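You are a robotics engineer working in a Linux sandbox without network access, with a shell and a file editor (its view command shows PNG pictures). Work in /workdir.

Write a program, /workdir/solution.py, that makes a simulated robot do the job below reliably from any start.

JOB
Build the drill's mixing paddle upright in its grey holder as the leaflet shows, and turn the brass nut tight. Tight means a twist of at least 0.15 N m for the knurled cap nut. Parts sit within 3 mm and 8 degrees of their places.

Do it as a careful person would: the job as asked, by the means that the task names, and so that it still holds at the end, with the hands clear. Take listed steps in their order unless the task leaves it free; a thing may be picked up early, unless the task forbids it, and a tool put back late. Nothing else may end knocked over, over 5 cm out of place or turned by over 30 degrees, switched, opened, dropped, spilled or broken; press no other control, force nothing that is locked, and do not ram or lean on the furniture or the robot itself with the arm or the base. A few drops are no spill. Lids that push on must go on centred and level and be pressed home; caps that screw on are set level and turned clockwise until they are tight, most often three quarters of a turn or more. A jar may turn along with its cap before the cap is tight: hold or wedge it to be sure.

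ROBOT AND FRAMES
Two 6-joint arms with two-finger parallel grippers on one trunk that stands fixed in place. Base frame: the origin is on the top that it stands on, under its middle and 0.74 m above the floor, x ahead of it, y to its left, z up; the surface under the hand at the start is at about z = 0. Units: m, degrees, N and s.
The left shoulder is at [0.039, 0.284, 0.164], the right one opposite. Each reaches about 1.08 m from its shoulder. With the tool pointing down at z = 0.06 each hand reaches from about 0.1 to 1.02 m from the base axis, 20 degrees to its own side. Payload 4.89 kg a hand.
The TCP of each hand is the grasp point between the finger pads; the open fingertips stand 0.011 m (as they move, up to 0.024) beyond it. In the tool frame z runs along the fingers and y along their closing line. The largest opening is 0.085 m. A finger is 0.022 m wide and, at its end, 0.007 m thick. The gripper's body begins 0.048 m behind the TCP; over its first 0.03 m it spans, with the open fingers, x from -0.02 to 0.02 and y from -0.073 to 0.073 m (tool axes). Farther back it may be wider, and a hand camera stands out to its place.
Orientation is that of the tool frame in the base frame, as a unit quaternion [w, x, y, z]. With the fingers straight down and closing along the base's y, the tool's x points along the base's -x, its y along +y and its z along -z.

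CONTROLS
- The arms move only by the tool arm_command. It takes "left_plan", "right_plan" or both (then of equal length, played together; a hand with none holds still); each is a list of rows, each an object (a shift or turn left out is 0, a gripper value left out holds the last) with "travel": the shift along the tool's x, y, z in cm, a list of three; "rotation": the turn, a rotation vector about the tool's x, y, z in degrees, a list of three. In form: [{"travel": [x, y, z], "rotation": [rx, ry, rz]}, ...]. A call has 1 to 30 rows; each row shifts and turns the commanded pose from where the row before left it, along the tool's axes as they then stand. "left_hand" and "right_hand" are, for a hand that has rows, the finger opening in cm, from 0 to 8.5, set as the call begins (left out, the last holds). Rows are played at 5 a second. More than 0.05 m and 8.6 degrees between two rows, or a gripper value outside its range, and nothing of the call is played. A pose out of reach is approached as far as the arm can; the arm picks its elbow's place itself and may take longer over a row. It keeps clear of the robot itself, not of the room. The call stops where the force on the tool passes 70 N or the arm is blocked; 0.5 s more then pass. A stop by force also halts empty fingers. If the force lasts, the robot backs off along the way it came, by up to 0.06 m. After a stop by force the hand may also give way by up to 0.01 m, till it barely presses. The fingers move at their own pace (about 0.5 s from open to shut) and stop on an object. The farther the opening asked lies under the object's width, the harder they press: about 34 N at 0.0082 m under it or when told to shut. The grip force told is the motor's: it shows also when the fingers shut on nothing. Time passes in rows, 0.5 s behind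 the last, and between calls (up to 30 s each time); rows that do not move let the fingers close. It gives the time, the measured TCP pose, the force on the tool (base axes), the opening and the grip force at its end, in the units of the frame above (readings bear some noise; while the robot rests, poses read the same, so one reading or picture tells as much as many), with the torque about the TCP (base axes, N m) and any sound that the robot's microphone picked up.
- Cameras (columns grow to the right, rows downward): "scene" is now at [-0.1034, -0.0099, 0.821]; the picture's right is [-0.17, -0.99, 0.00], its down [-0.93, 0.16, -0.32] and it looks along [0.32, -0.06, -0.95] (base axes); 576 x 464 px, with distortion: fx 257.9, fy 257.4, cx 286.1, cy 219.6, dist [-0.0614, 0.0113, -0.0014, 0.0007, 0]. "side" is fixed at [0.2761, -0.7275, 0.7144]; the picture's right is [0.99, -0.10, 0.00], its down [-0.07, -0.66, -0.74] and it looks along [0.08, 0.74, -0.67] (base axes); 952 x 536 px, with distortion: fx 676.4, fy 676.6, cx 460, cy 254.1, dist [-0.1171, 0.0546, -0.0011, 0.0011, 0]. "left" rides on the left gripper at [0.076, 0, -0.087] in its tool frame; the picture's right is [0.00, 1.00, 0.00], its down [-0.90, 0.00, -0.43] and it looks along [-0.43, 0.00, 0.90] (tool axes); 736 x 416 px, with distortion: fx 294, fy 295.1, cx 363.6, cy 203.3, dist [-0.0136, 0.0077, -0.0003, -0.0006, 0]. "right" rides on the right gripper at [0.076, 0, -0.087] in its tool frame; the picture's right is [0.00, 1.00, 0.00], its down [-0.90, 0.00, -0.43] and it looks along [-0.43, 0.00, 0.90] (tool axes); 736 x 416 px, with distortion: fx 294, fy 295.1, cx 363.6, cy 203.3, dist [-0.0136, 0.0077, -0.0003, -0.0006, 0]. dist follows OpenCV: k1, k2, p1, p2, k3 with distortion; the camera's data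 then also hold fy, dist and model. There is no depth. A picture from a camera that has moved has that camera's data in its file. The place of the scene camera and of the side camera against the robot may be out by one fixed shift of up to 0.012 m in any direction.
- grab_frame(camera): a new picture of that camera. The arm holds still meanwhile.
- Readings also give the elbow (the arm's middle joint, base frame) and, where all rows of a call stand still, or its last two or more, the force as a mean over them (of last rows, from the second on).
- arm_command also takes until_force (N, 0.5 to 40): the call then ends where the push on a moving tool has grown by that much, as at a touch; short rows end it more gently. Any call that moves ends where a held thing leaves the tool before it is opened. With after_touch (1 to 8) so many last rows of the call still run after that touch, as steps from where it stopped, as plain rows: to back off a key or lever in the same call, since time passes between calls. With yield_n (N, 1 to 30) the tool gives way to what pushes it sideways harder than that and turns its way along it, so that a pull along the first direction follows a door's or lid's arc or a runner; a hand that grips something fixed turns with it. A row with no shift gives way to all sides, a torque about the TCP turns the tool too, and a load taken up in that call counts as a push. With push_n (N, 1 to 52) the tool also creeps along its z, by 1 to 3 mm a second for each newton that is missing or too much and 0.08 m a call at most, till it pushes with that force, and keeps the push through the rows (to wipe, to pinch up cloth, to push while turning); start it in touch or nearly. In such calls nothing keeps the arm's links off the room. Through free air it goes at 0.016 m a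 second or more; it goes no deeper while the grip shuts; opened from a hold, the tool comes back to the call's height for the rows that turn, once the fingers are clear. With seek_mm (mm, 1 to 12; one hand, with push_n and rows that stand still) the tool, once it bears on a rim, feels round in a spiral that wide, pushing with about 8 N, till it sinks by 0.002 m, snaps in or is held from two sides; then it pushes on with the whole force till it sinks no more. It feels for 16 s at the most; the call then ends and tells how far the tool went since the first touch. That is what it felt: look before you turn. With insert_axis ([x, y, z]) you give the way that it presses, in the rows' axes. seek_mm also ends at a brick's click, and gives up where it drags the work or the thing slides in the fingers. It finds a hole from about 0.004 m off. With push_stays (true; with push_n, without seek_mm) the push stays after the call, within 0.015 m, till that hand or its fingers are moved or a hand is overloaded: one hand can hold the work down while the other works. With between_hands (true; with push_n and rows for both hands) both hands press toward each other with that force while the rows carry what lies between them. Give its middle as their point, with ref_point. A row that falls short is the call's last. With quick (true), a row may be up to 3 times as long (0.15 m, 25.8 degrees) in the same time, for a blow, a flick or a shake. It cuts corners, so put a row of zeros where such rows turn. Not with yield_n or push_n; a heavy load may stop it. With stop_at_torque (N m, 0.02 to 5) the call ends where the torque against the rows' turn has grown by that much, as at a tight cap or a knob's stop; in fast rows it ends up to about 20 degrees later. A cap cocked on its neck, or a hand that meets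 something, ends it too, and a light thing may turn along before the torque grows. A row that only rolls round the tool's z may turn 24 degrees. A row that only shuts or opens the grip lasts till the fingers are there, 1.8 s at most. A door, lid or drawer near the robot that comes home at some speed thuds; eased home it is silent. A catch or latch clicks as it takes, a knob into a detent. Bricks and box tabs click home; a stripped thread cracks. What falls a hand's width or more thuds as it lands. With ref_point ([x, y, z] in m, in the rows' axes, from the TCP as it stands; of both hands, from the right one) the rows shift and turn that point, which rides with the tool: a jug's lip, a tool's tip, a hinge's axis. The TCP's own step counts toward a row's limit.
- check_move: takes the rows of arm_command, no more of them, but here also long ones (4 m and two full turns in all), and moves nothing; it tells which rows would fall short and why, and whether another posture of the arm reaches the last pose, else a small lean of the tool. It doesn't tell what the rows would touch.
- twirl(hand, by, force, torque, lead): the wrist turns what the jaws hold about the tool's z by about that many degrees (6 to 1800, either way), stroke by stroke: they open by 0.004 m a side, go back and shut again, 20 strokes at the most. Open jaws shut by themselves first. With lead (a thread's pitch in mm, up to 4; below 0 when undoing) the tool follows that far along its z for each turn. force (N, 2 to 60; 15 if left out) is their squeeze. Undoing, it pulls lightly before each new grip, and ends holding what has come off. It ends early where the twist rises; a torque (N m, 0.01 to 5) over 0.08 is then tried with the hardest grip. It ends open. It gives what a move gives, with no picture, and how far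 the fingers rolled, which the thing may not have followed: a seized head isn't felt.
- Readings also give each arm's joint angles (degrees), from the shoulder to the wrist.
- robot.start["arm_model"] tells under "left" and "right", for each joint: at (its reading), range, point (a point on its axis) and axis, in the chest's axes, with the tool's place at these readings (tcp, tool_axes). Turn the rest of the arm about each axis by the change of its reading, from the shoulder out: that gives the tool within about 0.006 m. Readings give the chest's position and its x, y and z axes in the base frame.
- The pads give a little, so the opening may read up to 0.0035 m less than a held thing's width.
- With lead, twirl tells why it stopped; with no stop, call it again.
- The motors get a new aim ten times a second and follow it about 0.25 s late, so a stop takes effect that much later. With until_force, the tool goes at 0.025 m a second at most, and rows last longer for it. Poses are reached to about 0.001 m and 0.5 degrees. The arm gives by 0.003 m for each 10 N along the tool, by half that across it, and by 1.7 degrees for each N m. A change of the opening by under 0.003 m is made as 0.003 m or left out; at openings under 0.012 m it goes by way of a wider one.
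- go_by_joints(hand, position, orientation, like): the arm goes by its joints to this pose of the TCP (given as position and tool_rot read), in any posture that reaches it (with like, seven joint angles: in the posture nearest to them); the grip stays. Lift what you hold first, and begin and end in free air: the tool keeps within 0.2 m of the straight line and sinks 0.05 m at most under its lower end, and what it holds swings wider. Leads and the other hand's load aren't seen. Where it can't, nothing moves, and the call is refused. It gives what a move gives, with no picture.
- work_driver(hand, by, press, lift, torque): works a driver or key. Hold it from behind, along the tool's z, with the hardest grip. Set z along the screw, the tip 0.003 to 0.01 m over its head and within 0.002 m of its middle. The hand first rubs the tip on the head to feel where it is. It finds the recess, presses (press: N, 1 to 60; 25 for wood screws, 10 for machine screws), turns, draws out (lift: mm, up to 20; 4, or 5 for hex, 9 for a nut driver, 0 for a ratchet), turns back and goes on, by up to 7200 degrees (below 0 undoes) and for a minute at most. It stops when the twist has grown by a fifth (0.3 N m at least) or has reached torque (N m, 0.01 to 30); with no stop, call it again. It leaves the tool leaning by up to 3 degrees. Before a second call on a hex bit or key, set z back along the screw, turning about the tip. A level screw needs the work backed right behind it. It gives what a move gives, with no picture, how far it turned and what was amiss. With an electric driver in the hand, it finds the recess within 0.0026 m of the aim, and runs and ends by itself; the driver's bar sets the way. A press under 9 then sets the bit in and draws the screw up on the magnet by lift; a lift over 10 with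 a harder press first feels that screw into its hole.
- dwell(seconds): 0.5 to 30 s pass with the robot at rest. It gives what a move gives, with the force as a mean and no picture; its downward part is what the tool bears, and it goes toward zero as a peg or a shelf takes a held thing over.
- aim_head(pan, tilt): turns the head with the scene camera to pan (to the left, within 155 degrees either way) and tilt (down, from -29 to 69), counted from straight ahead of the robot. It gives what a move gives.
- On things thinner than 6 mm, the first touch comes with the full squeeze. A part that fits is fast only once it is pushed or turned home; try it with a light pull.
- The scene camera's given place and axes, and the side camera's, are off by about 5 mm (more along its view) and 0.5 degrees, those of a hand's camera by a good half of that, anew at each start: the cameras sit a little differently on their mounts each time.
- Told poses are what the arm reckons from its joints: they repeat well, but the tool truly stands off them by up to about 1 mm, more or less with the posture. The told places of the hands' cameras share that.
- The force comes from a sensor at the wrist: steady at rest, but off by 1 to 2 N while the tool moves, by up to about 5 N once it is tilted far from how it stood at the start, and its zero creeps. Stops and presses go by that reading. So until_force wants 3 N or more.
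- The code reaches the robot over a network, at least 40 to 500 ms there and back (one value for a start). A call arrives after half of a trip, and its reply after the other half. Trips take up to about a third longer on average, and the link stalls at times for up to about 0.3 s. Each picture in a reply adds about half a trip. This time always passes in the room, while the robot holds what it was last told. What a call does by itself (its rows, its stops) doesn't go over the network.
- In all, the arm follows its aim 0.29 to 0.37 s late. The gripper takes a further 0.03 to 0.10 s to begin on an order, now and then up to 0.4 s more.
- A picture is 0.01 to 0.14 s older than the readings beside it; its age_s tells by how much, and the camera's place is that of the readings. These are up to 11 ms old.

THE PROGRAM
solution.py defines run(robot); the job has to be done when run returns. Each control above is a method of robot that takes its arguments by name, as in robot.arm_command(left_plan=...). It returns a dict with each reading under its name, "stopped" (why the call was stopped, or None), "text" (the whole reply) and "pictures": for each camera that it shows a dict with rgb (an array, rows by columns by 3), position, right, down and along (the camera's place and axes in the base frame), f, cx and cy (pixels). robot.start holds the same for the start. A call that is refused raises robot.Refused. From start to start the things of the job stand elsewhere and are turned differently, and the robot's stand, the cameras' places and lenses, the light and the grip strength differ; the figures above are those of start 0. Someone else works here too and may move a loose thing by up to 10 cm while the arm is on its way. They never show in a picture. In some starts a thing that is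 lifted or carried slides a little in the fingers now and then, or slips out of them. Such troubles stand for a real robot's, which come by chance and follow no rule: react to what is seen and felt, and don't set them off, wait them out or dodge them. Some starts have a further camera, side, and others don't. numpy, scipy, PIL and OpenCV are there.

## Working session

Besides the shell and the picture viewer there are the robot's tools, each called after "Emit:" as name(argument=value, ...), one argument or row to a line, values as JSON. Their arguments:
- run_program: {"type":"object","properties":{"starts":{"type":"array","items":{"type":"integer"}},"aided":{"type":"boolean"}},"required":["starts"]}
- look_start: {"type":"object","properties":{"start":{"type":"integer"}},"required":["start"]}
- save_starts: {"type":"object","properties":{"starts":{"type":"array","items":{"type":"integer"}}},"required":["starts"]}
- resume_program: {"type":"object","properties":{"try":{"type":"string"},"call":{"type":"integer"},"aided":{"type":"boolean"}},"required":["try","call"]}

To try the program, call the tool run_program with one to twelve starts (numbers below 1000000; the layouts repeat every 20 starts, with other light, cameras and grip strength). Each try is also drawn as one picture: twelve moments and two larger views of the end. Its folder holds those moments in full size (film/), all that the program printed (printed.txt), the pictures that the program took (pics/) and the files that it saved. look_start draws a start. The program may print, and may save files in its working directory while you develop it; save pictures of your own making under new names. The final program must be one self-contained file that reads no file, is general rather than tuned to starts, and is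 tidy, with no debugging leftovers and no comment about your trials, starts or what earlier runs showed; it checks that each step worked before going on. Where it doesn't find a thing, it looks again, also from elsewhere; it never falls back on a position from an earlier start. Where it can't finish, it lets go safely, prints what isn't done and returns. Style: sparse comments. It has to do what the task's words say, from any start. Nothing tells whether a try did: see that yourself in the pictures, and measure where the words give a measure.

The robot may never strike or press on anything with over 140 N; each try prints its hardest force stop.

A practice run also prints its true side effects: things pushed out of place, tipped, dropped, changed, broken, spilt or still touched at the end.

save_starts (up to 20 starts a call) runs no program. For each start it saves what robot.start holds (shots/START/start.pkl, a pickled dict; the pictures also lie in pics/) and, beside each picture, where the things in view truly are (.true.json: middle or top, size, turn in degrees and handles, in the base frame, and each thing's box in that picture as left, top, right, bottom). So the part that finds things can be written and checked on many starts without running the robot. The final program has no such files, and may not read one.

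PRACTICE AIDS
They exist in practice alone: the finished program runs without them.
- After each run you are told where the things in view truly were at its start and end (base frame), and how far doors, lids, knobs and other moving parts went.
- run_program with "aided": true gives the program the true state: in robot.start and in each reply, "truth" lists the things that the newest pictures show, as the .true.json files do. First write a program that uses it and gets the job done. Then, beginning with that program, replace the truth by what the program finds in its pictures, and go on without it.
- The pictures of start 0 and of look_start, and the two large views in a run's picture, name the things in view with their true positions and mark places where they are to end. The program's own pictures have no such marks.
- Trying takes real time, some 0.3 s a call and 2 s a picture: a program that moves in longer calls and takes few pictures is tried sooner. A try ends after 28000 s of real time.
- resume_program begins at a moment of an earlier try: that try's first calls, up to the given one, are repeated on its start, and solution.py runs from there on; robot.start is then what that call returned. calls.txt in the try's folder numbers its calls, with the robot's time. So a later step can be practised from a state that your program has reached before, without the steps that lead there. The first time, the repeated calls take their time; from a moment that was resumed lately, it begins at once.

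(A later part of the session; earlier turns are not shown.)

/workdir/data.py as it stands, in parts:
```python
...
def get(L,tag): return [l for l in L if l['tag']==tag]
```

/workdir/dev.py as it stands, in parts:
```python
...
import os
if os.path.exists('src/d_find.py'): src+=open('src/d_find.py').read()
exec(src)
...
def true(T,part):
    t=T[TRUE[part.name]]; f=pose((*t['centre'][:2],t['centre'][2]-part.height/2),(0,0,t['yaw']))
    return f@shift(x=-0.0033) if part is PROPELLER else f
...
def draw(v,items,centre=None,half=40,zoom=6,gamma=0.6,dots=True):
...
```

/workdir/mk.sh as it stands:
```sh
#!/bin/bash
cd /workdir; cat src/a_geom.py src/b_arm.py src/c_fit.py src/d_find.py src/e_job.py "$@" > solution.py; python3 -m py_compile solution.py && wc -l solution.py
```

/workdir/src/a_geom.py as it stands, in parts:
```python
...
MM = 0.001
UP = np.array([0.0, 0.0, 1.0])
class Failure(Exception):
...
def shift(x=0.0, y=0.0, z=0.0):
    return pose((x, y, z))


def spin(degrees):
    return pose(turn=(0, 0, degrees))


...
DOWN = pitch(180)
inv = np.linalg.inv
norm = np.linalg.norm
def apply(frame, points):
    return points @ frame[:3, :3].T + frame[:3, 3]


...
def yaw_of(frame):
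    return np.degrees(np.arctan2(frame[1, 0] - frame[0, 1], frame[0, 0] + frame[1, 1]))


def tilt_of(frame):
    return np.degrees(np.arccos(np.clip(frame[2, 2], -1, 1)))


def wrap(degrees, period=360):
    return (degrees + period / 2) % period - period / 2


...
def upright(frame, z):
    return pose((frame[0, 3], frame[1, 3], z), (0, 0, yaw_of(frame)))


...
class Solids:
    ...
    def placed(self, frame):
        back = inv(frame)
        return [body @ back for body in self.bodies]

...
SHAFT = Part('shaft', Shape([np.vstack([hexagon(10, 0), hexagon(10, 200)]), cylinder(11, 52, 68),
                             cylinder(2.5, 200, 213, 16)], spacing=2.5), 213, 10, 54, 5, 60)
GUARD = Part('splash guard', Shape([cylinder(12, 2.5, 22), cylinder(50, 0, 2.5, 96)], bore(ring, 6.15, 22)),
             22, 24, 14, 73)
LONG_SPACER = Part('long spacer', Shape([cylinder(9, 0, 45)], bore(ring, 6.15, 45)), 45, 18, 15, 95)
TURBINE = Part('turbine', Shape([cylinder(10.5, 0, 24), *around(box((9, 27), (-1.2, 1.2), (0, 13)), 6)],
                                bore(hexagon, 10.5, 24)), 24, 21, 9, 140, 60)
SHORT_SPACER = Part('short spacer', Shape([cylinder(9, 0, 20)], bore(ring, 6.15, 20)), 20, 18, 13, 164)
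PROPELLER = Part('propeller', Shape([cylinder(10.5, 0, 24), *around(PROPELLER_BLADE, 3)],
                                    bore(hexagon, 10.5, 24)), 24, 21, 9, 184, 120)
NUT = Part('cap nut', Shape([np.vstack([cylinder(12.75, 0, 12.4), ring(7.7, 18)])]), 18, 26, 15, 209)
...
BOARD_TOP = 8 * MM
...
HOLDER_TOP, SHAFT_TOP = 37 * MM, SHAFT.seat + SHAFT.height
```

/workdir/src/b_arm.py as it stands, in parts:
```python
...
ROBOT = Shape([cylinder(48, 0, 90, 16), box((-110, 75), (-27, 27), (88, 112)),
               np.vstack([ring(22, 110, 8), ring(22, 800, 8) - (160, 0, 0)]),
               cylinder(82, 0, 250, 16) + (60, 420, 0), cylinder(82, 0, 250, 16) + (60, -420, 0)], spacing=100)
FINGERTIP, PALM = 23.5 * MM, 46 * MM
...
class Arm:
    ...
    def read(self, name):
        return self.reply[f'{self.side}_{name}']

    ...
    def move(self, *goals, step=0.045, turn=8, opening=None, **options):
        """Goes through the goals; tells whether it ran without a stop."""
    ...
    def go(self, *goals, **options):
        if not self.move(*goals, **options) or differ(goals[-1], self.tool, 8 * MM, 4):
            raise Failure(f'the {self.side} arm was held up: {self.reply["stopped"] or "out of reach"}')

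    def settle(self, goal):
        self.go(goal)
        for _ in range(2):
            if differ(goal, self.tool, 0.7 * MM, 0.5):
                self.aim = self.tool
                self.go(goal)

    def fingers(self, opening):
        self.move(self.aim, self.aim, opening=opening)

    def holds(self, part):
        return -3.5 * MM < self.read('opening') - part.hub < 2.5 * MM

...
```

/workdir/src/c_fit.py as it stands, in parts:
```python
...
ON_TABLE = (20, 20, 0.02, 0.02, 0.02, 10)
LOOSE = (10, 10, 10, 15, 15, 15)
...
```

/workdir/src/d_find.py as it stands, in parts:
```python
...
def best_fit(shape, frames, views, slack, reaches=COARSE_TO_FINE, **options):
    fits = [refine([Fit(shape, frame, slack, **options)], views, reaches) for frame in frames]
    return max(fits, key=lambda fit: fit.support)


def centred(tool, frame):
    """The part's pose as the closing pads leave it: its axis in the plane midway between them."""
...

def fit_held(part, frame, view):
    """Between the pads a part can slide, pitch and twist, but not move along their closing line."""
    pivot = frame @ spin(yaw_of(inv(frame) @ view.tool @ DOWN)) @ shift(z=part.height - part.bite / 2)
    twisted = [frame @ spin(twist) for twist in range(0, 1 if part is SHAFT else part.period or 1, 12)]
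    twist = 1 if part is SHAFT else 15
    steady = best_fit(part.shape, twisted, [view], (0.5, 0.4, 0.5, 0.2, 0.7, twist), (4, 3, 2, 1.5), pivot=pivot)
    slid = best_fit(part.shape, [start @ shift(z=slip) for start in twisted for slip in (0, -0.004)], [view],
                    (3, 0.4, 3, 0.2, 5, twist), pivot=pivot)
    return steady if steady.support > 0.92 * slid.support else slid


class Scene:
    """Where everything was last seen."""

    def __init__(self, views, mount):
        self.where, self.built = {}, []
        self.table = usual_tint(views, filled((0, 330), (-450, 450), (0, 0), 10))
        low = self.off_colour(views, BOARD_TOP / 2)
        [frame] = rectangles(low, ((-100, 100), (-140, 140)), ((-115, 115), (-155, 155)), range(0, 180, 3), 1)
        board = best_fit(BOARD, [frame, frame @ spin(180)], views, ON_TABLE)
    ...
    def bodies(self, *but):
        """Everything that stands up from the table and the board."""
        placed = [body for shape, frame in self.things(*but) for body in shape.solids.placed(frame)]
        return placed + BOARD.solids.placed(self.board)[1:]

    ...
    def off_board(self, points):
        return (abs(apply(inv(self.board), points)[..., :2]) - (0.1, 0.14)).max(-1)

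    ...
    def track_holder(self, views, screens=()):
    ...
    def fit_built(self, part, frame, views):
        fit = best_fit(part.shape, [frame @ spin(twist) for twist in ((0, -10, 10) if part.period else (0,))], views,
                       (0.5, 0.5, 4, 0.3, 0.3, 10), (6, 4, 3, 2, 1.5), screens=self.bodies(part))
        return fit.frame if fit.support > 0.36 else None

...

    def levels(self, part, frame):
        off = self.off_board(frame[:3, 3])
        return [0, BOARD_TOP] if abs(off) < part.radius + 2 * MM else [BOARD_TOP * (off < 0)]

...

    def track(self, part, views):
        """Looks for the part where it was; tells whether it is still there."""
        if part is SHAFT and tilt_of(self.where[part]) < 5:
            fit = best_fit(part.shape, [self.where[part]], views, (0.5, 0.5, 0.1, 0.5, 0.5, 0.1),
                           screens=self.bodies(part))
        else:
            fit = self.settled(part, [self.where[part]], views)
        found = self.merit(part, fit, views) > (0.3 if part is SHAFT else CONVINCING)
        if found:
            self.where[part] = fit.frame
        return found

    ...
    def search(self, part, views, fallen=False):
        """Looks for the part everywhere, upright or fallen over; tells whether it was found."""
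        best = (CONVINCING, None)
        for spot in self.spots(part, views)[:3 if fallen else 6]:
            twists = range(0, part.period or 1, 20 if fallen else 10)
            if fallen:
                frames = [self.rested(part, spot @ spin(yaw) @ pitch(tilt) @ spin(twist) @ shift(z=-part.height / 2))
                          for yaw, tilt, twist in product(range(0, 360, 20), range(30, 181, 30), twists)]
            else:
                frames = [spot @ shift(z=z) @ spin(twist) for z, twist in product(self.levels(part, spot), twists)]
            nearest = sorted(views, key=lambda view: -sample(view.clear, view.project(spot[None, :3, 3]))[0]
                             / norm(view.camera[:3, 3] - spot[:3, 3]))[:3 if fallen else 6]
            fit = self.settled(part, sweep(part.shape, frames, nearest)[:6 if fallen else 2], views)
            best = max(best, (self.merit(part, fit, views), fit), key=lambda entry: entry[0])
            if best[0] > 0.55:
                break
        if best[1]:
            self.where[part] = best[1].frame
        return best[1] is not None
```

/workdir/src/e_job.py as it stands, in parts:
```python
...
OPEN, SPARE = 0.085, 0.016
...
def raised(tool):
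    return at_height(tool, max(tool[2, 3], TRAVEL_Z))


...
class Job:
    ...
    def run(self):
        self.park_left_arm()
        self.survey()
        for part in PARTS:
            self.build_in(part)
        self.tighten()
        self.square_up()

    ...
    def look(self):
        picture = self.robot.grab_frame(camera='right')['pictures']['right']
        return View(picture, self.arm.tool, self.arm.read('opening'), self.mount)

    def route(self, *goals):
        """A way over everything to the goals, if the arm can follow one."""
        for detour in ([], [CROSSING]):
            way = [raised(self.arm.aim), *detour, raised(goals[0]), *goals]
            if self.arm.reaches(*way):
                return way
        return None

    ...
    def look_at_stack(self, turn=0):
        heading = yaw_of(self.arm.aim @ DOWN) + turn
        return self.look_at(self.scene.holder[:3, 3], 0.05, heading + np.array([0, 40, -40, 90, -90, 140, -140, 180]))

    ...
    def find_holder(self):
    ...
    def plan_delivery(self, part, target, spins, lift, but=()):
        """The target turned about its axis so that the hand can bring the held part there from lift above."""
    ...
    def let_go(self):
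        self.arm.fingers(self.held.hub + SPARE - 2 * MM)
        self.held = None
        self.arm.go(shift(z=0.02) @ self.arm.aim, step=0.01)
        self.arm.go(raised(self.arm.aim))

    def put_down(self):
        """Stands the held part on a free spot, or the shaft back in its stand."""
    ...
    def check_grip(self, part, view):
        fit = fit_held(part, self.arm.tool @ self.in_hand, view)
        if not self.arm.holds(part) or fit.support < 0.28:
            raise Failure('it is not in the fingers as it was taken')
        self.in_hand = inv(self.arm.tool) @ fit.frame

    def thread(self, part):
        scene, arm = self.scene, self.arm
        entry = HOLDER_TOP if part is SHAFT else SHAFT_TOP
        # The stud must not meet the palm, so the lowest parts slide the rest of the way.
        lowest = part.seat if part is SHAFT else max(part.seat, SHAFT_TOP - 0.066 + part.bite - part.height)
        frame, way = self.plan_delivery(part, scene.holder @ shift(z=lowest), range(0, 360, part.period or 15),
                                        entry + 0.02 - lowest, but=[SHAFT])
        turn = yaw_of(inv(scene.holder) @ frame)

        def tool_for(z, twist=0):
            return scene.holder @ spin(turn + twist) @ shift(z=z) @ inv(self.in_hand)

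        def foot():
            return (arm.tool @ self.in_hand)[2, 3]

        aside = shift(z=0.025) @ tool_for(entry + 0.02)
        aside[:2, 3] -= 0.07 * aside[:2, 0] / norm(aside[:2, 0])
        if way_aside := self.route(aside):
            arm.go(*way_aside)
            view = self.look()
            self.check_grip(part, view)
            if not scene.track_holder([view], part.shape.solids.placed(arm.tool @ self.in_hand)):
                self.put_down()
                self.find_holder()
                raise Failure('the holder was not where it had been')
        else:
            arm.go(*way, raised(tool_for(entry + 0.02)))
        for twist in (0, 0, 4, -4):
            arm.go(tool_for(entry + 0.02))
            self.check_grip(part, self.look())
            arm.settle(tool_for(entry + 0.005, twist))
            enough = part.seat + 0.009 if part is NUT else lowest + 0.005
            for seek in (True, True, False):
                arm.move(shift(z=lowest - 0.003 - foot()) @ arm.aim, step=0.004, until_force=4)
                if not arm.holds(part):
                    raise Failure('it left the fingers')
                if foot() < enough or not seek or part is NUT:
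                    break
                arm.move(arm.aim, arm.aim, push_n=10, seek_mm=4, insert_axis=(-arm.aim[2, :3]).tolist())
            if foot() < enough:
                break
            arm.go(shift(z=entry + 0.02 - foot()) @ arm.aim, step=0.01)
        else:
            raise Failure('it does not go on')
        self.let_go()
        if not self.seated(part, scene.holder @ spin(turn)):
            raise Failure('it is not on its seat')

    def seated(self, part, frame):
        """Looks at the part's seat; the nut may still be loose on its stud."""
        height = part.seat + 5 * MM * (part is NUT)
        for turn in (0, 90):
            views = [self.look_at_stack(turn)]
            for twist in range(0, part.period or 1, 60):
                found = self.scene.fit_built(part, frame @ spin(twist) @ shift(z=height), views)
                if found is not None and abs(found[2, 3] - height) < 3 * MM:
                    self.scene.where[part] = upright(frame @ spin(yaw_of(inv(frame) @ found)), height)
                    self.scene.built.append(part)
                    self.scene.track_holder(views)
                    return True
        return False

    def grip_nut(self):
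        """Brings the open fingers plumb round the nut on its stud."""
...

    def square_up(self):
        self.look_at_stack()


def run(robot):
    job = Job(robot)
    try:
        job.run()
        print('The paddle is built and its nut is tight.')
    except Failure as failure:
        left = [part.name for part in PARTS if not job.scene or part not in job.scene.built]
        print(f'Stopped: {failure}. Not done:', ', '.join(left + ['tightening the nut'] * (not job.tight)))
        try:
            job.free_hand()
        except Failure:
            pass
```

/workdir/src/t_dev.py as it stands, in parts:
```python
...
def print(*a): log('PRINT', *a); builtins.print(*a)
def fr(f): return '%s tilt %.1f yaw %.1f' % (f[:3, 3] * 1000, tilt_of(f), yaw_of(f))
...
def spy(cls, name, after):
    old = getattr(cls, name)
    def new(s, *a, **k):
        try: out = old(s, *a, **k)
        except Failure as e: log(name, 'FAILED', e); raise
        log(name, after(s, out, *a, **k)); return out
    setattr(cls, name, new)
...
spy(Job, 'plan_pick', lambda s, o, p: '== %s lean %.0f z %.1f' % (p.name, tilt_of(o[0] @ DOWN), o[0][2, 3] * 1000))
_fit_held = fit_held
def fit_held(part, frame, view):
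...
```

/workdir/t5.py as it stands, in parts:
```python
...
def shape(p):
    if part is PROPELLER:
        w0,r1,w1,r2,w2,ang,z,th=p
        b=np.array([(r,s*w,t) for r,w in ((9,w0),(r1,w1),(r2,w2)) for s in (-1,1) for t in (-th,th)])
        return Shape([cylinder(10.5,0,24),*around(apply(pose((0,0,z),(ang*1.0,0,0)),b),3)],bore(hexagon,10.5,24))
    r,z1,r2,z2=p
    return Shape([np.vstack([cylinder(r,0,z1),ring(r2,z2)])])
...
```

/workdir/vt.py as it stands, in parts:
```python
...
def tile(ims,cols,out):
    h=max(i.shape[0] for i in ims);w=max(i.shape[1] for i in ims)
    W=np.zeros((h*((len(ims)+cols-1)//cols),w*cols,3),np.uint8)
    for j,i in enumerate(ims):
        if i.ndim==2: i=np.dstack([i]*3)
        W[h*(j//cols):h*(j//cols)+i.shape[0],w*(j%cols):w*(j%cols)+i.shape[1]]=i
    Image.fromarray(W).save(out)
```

```bash
cd /workdir && cut -c1-215 runs/013_start1/log.txt | sed -n '76,$p' | grep -v "look [0-9]" | grep -E "held|check_grip|until_force': 4|seek|twirl|fit_built|plan_pick|FAIL|PRINT|check "
```

```text
  held support 0.72 slid shift [0.4 0.4 5. ] turn [ 0.4 -0.1  0.8]
check_grip c [ 249.1 -161.3  267.6] yaw -13.9 tilt 0.8 | true c [ 250. -161.  267.] yaw 123.0 tilt 0
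  held support 0.67 steady shift [ 0.1 -0.1  0. ] turn [-0.   0.1  0.4]
check_grip c [ 198.3 -210.3  248.5] yaw -15.0 tilt 0.5 | true c [ 199. -210.  248.] yaw 122.0 tilt 1
   #77 t154  {'until_force': 4} [ 199.9 -210.5  178.3] tilt 0.3 yaw 43.4 F [-0.7, 0.1, 0.4] M [-0.03, -0.13, 0.05] op 0.0238 
fit_built splash guard c [ 199.  -211.    83.3] yaw -15.0 tilt 0.2 | true c [ 199. -211.   84.] yaw 119.0 tilt 0
plan_pick == long spacer lean 0 z 53.5
  held support 0.60 steady shift [-0.3  0.5  0. ] turn [ 0.6 -0.4 -3.2]
check_grip c [ 248.3 -161.   285.4] yaw -18.4 tilt 0.6 | true c [ 249. -161.  285.] yaw -82.0 tilt 0
  held support 0.58 steady shift [-0.2  0.1  0. ] turn [ 0.2 -0.2 -1.4]
check_grip c [ 198.6 -211.2  259.9] yaw -16.6 tilt 0.2 | true c [ 199. -211.  260.] yaw -79.0 tilt 1
   #100 t184  {'until_force': 4} [ 198.3 -211.8  173.1] tilt 1.1 yaw 49.3 F [-0.1, 1.0, -0.1] M [-0.11, -0.14, 0.04] op 0.0175 
fit_built long spacer c [ 198.7 -211.2  119.5] yaw -14.2 tilt 0.0 | true c [ 199. -210.  118.] yaw -77.0 tilt 0
plan_pick == turbine lean 0 z 38.5
plan_pick == turbine lean 0 z 38.5
plan_pick == turbine lean 0 z 38.5
  held support 0.65 slid shift [-0.6  0.6 -0. ] turn [-0.1  0.2  6.7]
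check_grip c [ 250.1 -160.   274. ] yaw 21.8 tilt 0.2 | true c [ 250. -160.  274.] yaw 142.0 tilt 0
  held support 0.69 steady shift [ 0.5 -0.3  0.1] turn [-0.1  0.1 -0.1]
check_grip c [ 198.8 -211.3  249.9] yaw 14.6 tilt 0.3 | true c [ 199. -211.  250.] yaw 135.0 tilt 0
   #130 t220  {'until_force': 4} [ 199.8 -210.6  178.7] tilt 0.9 yaw 37.9 F [-1.2, -0.2, 1.0] M [0.01, -0.16, 0.04] op 0.0208 stopped in row 22 (right hand): the force on the tool changed by as much as was asked; th
fit_built turbine c [ 199.2 -210.7  152.6] yaw 14.7 tilt 0.1 | true c [ 200. -210.  152.] yaw 135.0 tilt 0
plan_pick == short spacer lean 24 z 32.9
  held support 0.54 steady shift [0.1 0.6 0.1] turn [ 0.  -0.1 -0.4]
check_grip c [ 247.7 -160.7  272.1] yaw 29.2 tilt 0.2 | true c [ 248. -161.  272.] yaw -124.0 tilt 1
  held support 0.48 steady shift [-0.1 -0.2 -0.1] turn [ 0.  -0.1 -1.1]
check_grip c [ 198.4 -210.5  247. ] yaw 28.5 tilt 0.2 | true c [ 199. -211.  247.] yaw -123.0 tilt 0
   #153 t248  {'until_force': 4} [ 203.2 -206.8  196.4] tilt 24.4 yaw 46.3 F [0.1, -0.3, 0.9] M [0.01, -0.03, 0.02] op 0.0175 stopped in row 16 (right hand): the force on the tool changed by as much as was asked; th
fit_built short spacer c [ 198.9 -210.7  173.7] yaw 28.8 tilt 0.1 | true c [ 199. -211.  174.] yaw -122.0 tilt 0
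plan_pick == propeller lean 0 z 38.5
  held support 0.64 steady shift [-0.5  0.2 -0.1] turn [-0.1 -0.1 -0. ]
check_grip c [ 198.4 -140.2  274.6] yaw 134.6 tilt 0.2 | true c [ 196. -138.  275.] yaw 135.0 tilt 0
  held support 0.62 steady shift [ 0.  -0.1  0.1] turn [-0.  -0.   0.2]
check_grip c [ 198.5 -210.9  249.3] yaw 134.8 tilt 0.1 | true c [ 196. -209.  249.] yaw 135.0 tilt 0
   #178 t280  {'until_force': 4} [ 199.2 -211.3  222.3] tilt 0.6 yaw 90.0 F [-0.3, 0.5, -2.6] M [0.04, -0.1, 0.02] op 0.0205 stopped in row 11 (right hand): the force on the tool changed by as much as was asked; the
fit_built propeller c [ 199. -211.  197.] yaw 134.3 tilt 0.1 | true c [ 197. -208.  196.] yaw 135.0 tilt 0
plan_pick == cap nut lean 48 z 26.9
  held support 0.61 steady shift [0.2 0.4 0.3] turn [ 0.1 -0.2  1.3]
check_grip c [ 248.3 -161.3  271.3] yaw 16.3 tilt 0.1 | true c [ 248. -161.  271.] yaw -84.0 tilt 1
  held support 0.59 steady shift [-0.4 -0.3 -0.2] turn [ 0.1 -0.1 -1.1]
check_grip c [ 200.6 -210.4  245.8] yaw 14.1 tilt 0.2 | true c [ 201. -210.  246.] yaw -85.0 tilt 1
   #202 t308  {'until_force': 4} [ 208.3 -202.9  241.1] tilt 48.3 yaw 44.7 F [0.6, 0.9, 0.0] M [0.02, 0.1, -0.01] op 0.0257 stopped in row 5 (right hand): the force on the tool changed by as much as was asked; the c
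fit_built cap nut c [ 199.3 -210.4  223.3] yaw 14.0 tilt 0.0 | true c [ 199. -211.  224.] yaw -85.0 tilt 0
   #213 t361 twirl {'hand': 'right', 'by': 720, 'force': 15, 'torque': 0.25, 'lead': 0.8} [ 198.7 -211.   241.1] tilt 0.5 yaw -129.9 F [-0.2, -0.3, -0.5] M [0.06, -0.04, 0.03] op 0.0383 fingers rolled: 720.0 strokes
   #214 t409 twirl {'hand': 'right', 'by': 720, 'force': 15, 'torque': 0.25, 'lead': 0.8} [ 199.3 -210.8  238.5] tilt 0.5 yaw -130.6 F [0.1, 0.2, -0.6] M [-0.03, -0.02, 0.03] op 0.0383 fingers rolled: 720.0 strokes:
   #215 t459 twirl {'hand': 'right', 'by': 720, 'force': 15, 'torque': 0.25, 'lead': 0.8} [ 199.1 -210.9  236.8] tilt 0.4 yaw -130.3 F [-0.5, 0.2, 0.2] M [-0.03, -0.12, -0.01] op 0.0383 fingers rolled: 720.0 strokes
   #216 t478 twirl {'hand': 'right', 'by': 720, 'force': 15, 'torque': 0.25, 'lead': 0.8} [ 199.4 -211.   236.9] tilt 0.4 yaw 37.9 F [0.0, 0.3, -0.5] M [-0.04, -0.01, 0.01] op 0.0389 fingers rolled: 1.0 strokes: 2 s
PRINT The paddle is built and its nut is tight.
```

View /workdir/runs/013_start1/film.png

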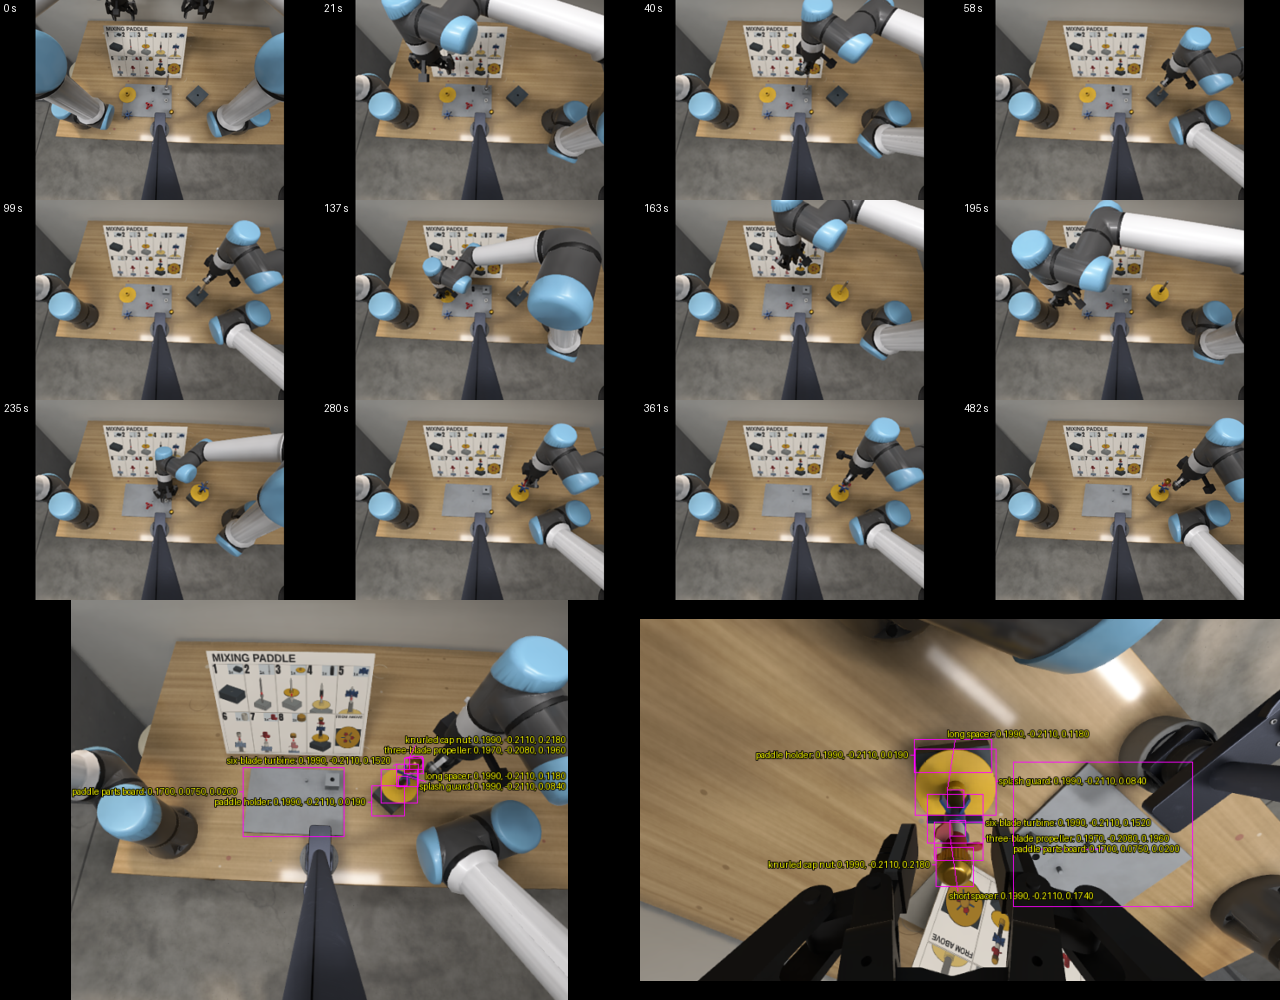

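```bash
cd /workdir && python3 - <<'E'
s=open('src/d_find.py').read()
a=s.index('def fit_held('); b=s.index('class Scene:')
s=s[:a]+'''def fit_held(part, frame, view):
    """Between the pads a part can slide, pitch and twist, but not move along their closing line."""
    pivot = frame @ spin(yaw_of(inv(frame) @ view.tool @ DOWN)) @ shift(z=part.height - part.bite / 2)
    twists, play = (range(0, part.period, 12), 15) if part in (TURBINE, PROPELLER) else ([0], 0.1)
    twisted = [frame @ spin(twist) for twist in twists]
    slipped = [start @ shift(z=slip) for start in twisted for slip in np.arange(0, -0.8 * part.bite, -0.004)]
    steady = best_fit(part.shape, twisted, [view], (0.5, 0.4, 0.5, 0.2, 0.7, play), (4, 3, 2, 1.5), pivot=pivot)
    slid = best_fit(part.shape, slipped, [view], (3, 0.4, 3, 0.2, 5, play), pivot=pivot)
    return steady if steady.support > 0.93 * slid.support else slid


'''+s[b:]
a=s.index('    def levels('); b=s.index('    def track(')
s=s[:a]+'''    def levels(self, frame):
        off = self.off_board(frame[:3, 3])
        return [0] * int(off > -0.01) + [BOARD_TOP] * int(off < 0.01)

    def settled(self, part, frames, views):
        """A free fit, or an upright one where the part can stand so and that explains the pictures about as well."""
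        screens = self.bodies(part)[len(ROBOT.corners):-2]
        free = best_fit(part.shape, frames, views, LOOSE, (6, 4, 3, 2, 1.5, 1.5), screens=screens)
        fits = [(free.support, free)]
        for z in self.levels(free.frame) * int(tilt_of(free.frame) < 25):
            starts = [upright(frame @ shift(z=part.height), z) for frame in (free.frame, frames[0])]
            fit = best_fit(part.shape, starts, views, ON_TABLE, (6, 4, 3, 2, 1.5), screens=screens)
            off = self.off_board(fit.frame[:3, 3])
            if off < 2 * MM if z else off > part.hub / 2 - 2 * MM:
                fits.append((fit.support * (1.08 if -2 * MM < off < part.radius else 1.35), fit))
        return max(fits, key=lambda entry: entry[0])[1]

'''+s[b:]
s=s.replace("product(self.levels(part, spot), twists)","product(self.levels(spot), twists)")
open('src/d_find.py','w').write(s)

s=open('src/a_geom.py').read()
s=s.replace("22, 24, 14, 73)","22, 24, 16, 73)").replace("45, 18, 15, 95)","45, 18, 22, 95)").replace("20, 18, 13, 164)","20, 18, 15, 164)")
open('src/a_geom.py','w').write(s)

s=open('src/e_job.py').read()
a=s.index('    def thread('); b=s.index('    def seated(')
s=s[:a]+'''    def thread(self, part):
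        scene, arm = self.scene, self.arm
        hover = (HOLDER_TOP if part is SHAFT else SHAFT_TOP) + 0.025
        frame, way = self.plan_delivery(part, scene.holder @ shift(z=self.lowest(part)),
                                        range(0, 360, part.period or 15), hover - self.lowest(part), but=[SHAFT])
        turn = yaw_of(inv(scene.holder) @ frame)

        def tool_for(z, twist=0):
            return scene.holder @ spin(turn + twist) @ shift(z=z) @ inv(self.in_hand)

        aside = tool_for(hover + 0.02)
        aside[:2, 3] -= 0.07 * aside[:2, 0] / norm(aside[:2, 0])
        if way_aside := self.route(aside):
            arm.go(*way_aside)
            view = self.look()
            self.check_grip(part, view)
            if not scene.track_holder([view], part.shape.solids.placed(arm.tool @ self.in_hand)):
                self.put_down()
                self.find_holder()
                raise Failure('the holder was not where it had been')
        else:
            arm.go(*way, raised(tool_for(hover)))
        for twist in (0, 0, 4, -4):
            arm.go(tool_for(hover))
            self.check_grip(part, self.look())
            arm.settle(tool_for(hover - 0.01, twist))
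            if self.lower(part):
                self.let_go()
                if not self.seated(part, scene.holder @ spin(turn)):
                    raise Failure('it is not on its seat')
                return
            arm.go(shift(z=hover - self.foot()) @ arm.aim, step=0.01)
        raise Failure('it does not go on')

    def foot(self):
        return (self.arm.tool @ self.in_hand)[2, 3]

    def lowest(self, part):
        """How far down the hand can take the part before the stud meets the palm; it slides the rest."""
        if part is SHAFT:
            return part.seat
        grip_point = apply(inv(self.in_hand), UP * (FINGERTIP - 8 * MM))[2]
        return max(part.seat, SHAFT_TOP - PALM - 12 * MM - grip_point)

    def lower(self, part):
        """Lowers the held part by touch, feeling round where it catches; tells whether it is well engaged."""
        arm, lowest = self.arm, self.lowest(part)
        engaged = {SHAFT: HOLDER_TOP - 0.015, NUT: SHAFT_TOP - 0.001}.get(part, SHAFT_TOP - 0.022)
        for seeks_left in (2, 1, 0):
            arm.move(shift(z=lowest - 0.003 * (lowest == part.seat) - self.foot()) @ arm.aim, step=0.004, until_force=4)
            if not arm.holds(part):
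                raise Failure('it left the fingers')
            if part is NUT or self.foot() < lowest + 0.005 or not seeks_left:
                return self.foot() < engaged
            arm.move(arm.aim, arm.aim, push_n=10, seek_mm=4, insert_axis=(-arm.aim[2, :3]).tolist())

'''+s[b:]
a=s.index('    def square_up('); b=s.index('def run(robot)')
s=s[:a]+'''    def inspect(self):
        """Checks the top parts' heights; gives the blades' turn against the holder."""
        views, twists = [self.look_at_stack(), self.look_at_stack(80)], []
        self.scene.track_holder(views)
        for part in (NUT, PROPELLER, TURBINE):
            found = self.scene.fit_built(part, self.scene.where[part], views)
            if found is None or abs(found[2, 3] - part.seat) > 3 * MM:
                raise Failure(f'the {part.name} is not seen on its seat')
            twists.append(wrap(yaw_of(inv(self.scene.holder) @ found), 60))
        return np.mean(twists[1:])

    def square_up(self):
        """Tightening turns the paddle to the end of its play in the socket; this eases it back to the middle."""
        for _ in range(3):
            twist = self.inspect()
            if abs(twist) < 3.5:
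                return
            self.grip_nut()
            self.arm.fingers(NUT.hub - 4 * MM)
            self.arm.move(self.arm.aim @ spin(twist), turn=1, stop_at_torque=0.06)
            self.arm.fingers(NUT.hub + SPARE)
            self.arm.go(raised(self.arm.aim), step=0.02)


'''+s[b:]
open('src/e_job.py','w').write(s)
s=open('src/t_dev.py').read()
s=s.replace("_fit_held = fit_held","spy(Job, 'inspect', lambda s, o: '%.1f | %s' % (o, [(k, t['yaw']) for k, t in TRUTH.items() if k in ('paddle holder', 'paddle shaft', 'six-blade turbine', 'three-blade propeller', 'knurled cap nut')]))\n_fit_held = fit_held")
open('src/t_dev.py','w').write(s)
E
cat > t19.py <<'E'
from dev import *
import pickle
for d in ('runs/013_start1',):
    L=data.run(d)
    l=L[8]; v=view(l,l['mount']); w=true(l['T'],SHAFT); fr=centred(l['tool'],shift(z=0.015)@w)
    pivot = fr @ spin(yaw_of(inv(fr) @ v.tool @ DOWN)) @ shift(z=0.186)
    for slip in np.arange(0,-0.04,-0.004):
        f=best_fit(SHAFT.shape,[fr@shift(z=slip)],[v],(3,.4,3,.2,5,.1),pivot=pivot); print(slip,round(f.support,3),(f.frame[2,3]-w[2,3])*1000)
    f=fit_held(SHAFT,fr,v); print(f.support,(f.frame[2,3]-w[2,3])*1000)
    tile([draw(v,[(SHAFT.shape,f.frame)],apply(f.frame,UP*.14),half=130,zoom=3,gamma=.6,dots=k) for k in (0,1)],2,'v/a.png')
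E
python3 t19.py
```

```text
0.0 0.515 14.235844380423455
-0.004 0.521 10.369667418842807
-0.008 0.604 4.993788783055439
-0.012 0.626 3.145239320376872
-0.016 0.656 -0.724010229164393
-0.02 0.648 -4.740406668732558
-0.024 0.624 -8.581024449353865
-0.028 0.62 -10.255360889891943
-0.032 0.583 -15.566327098160873
-0.036000000000000004 0.586 -20.93503258951919
0.6561144184283934 -0.724010229164393
```

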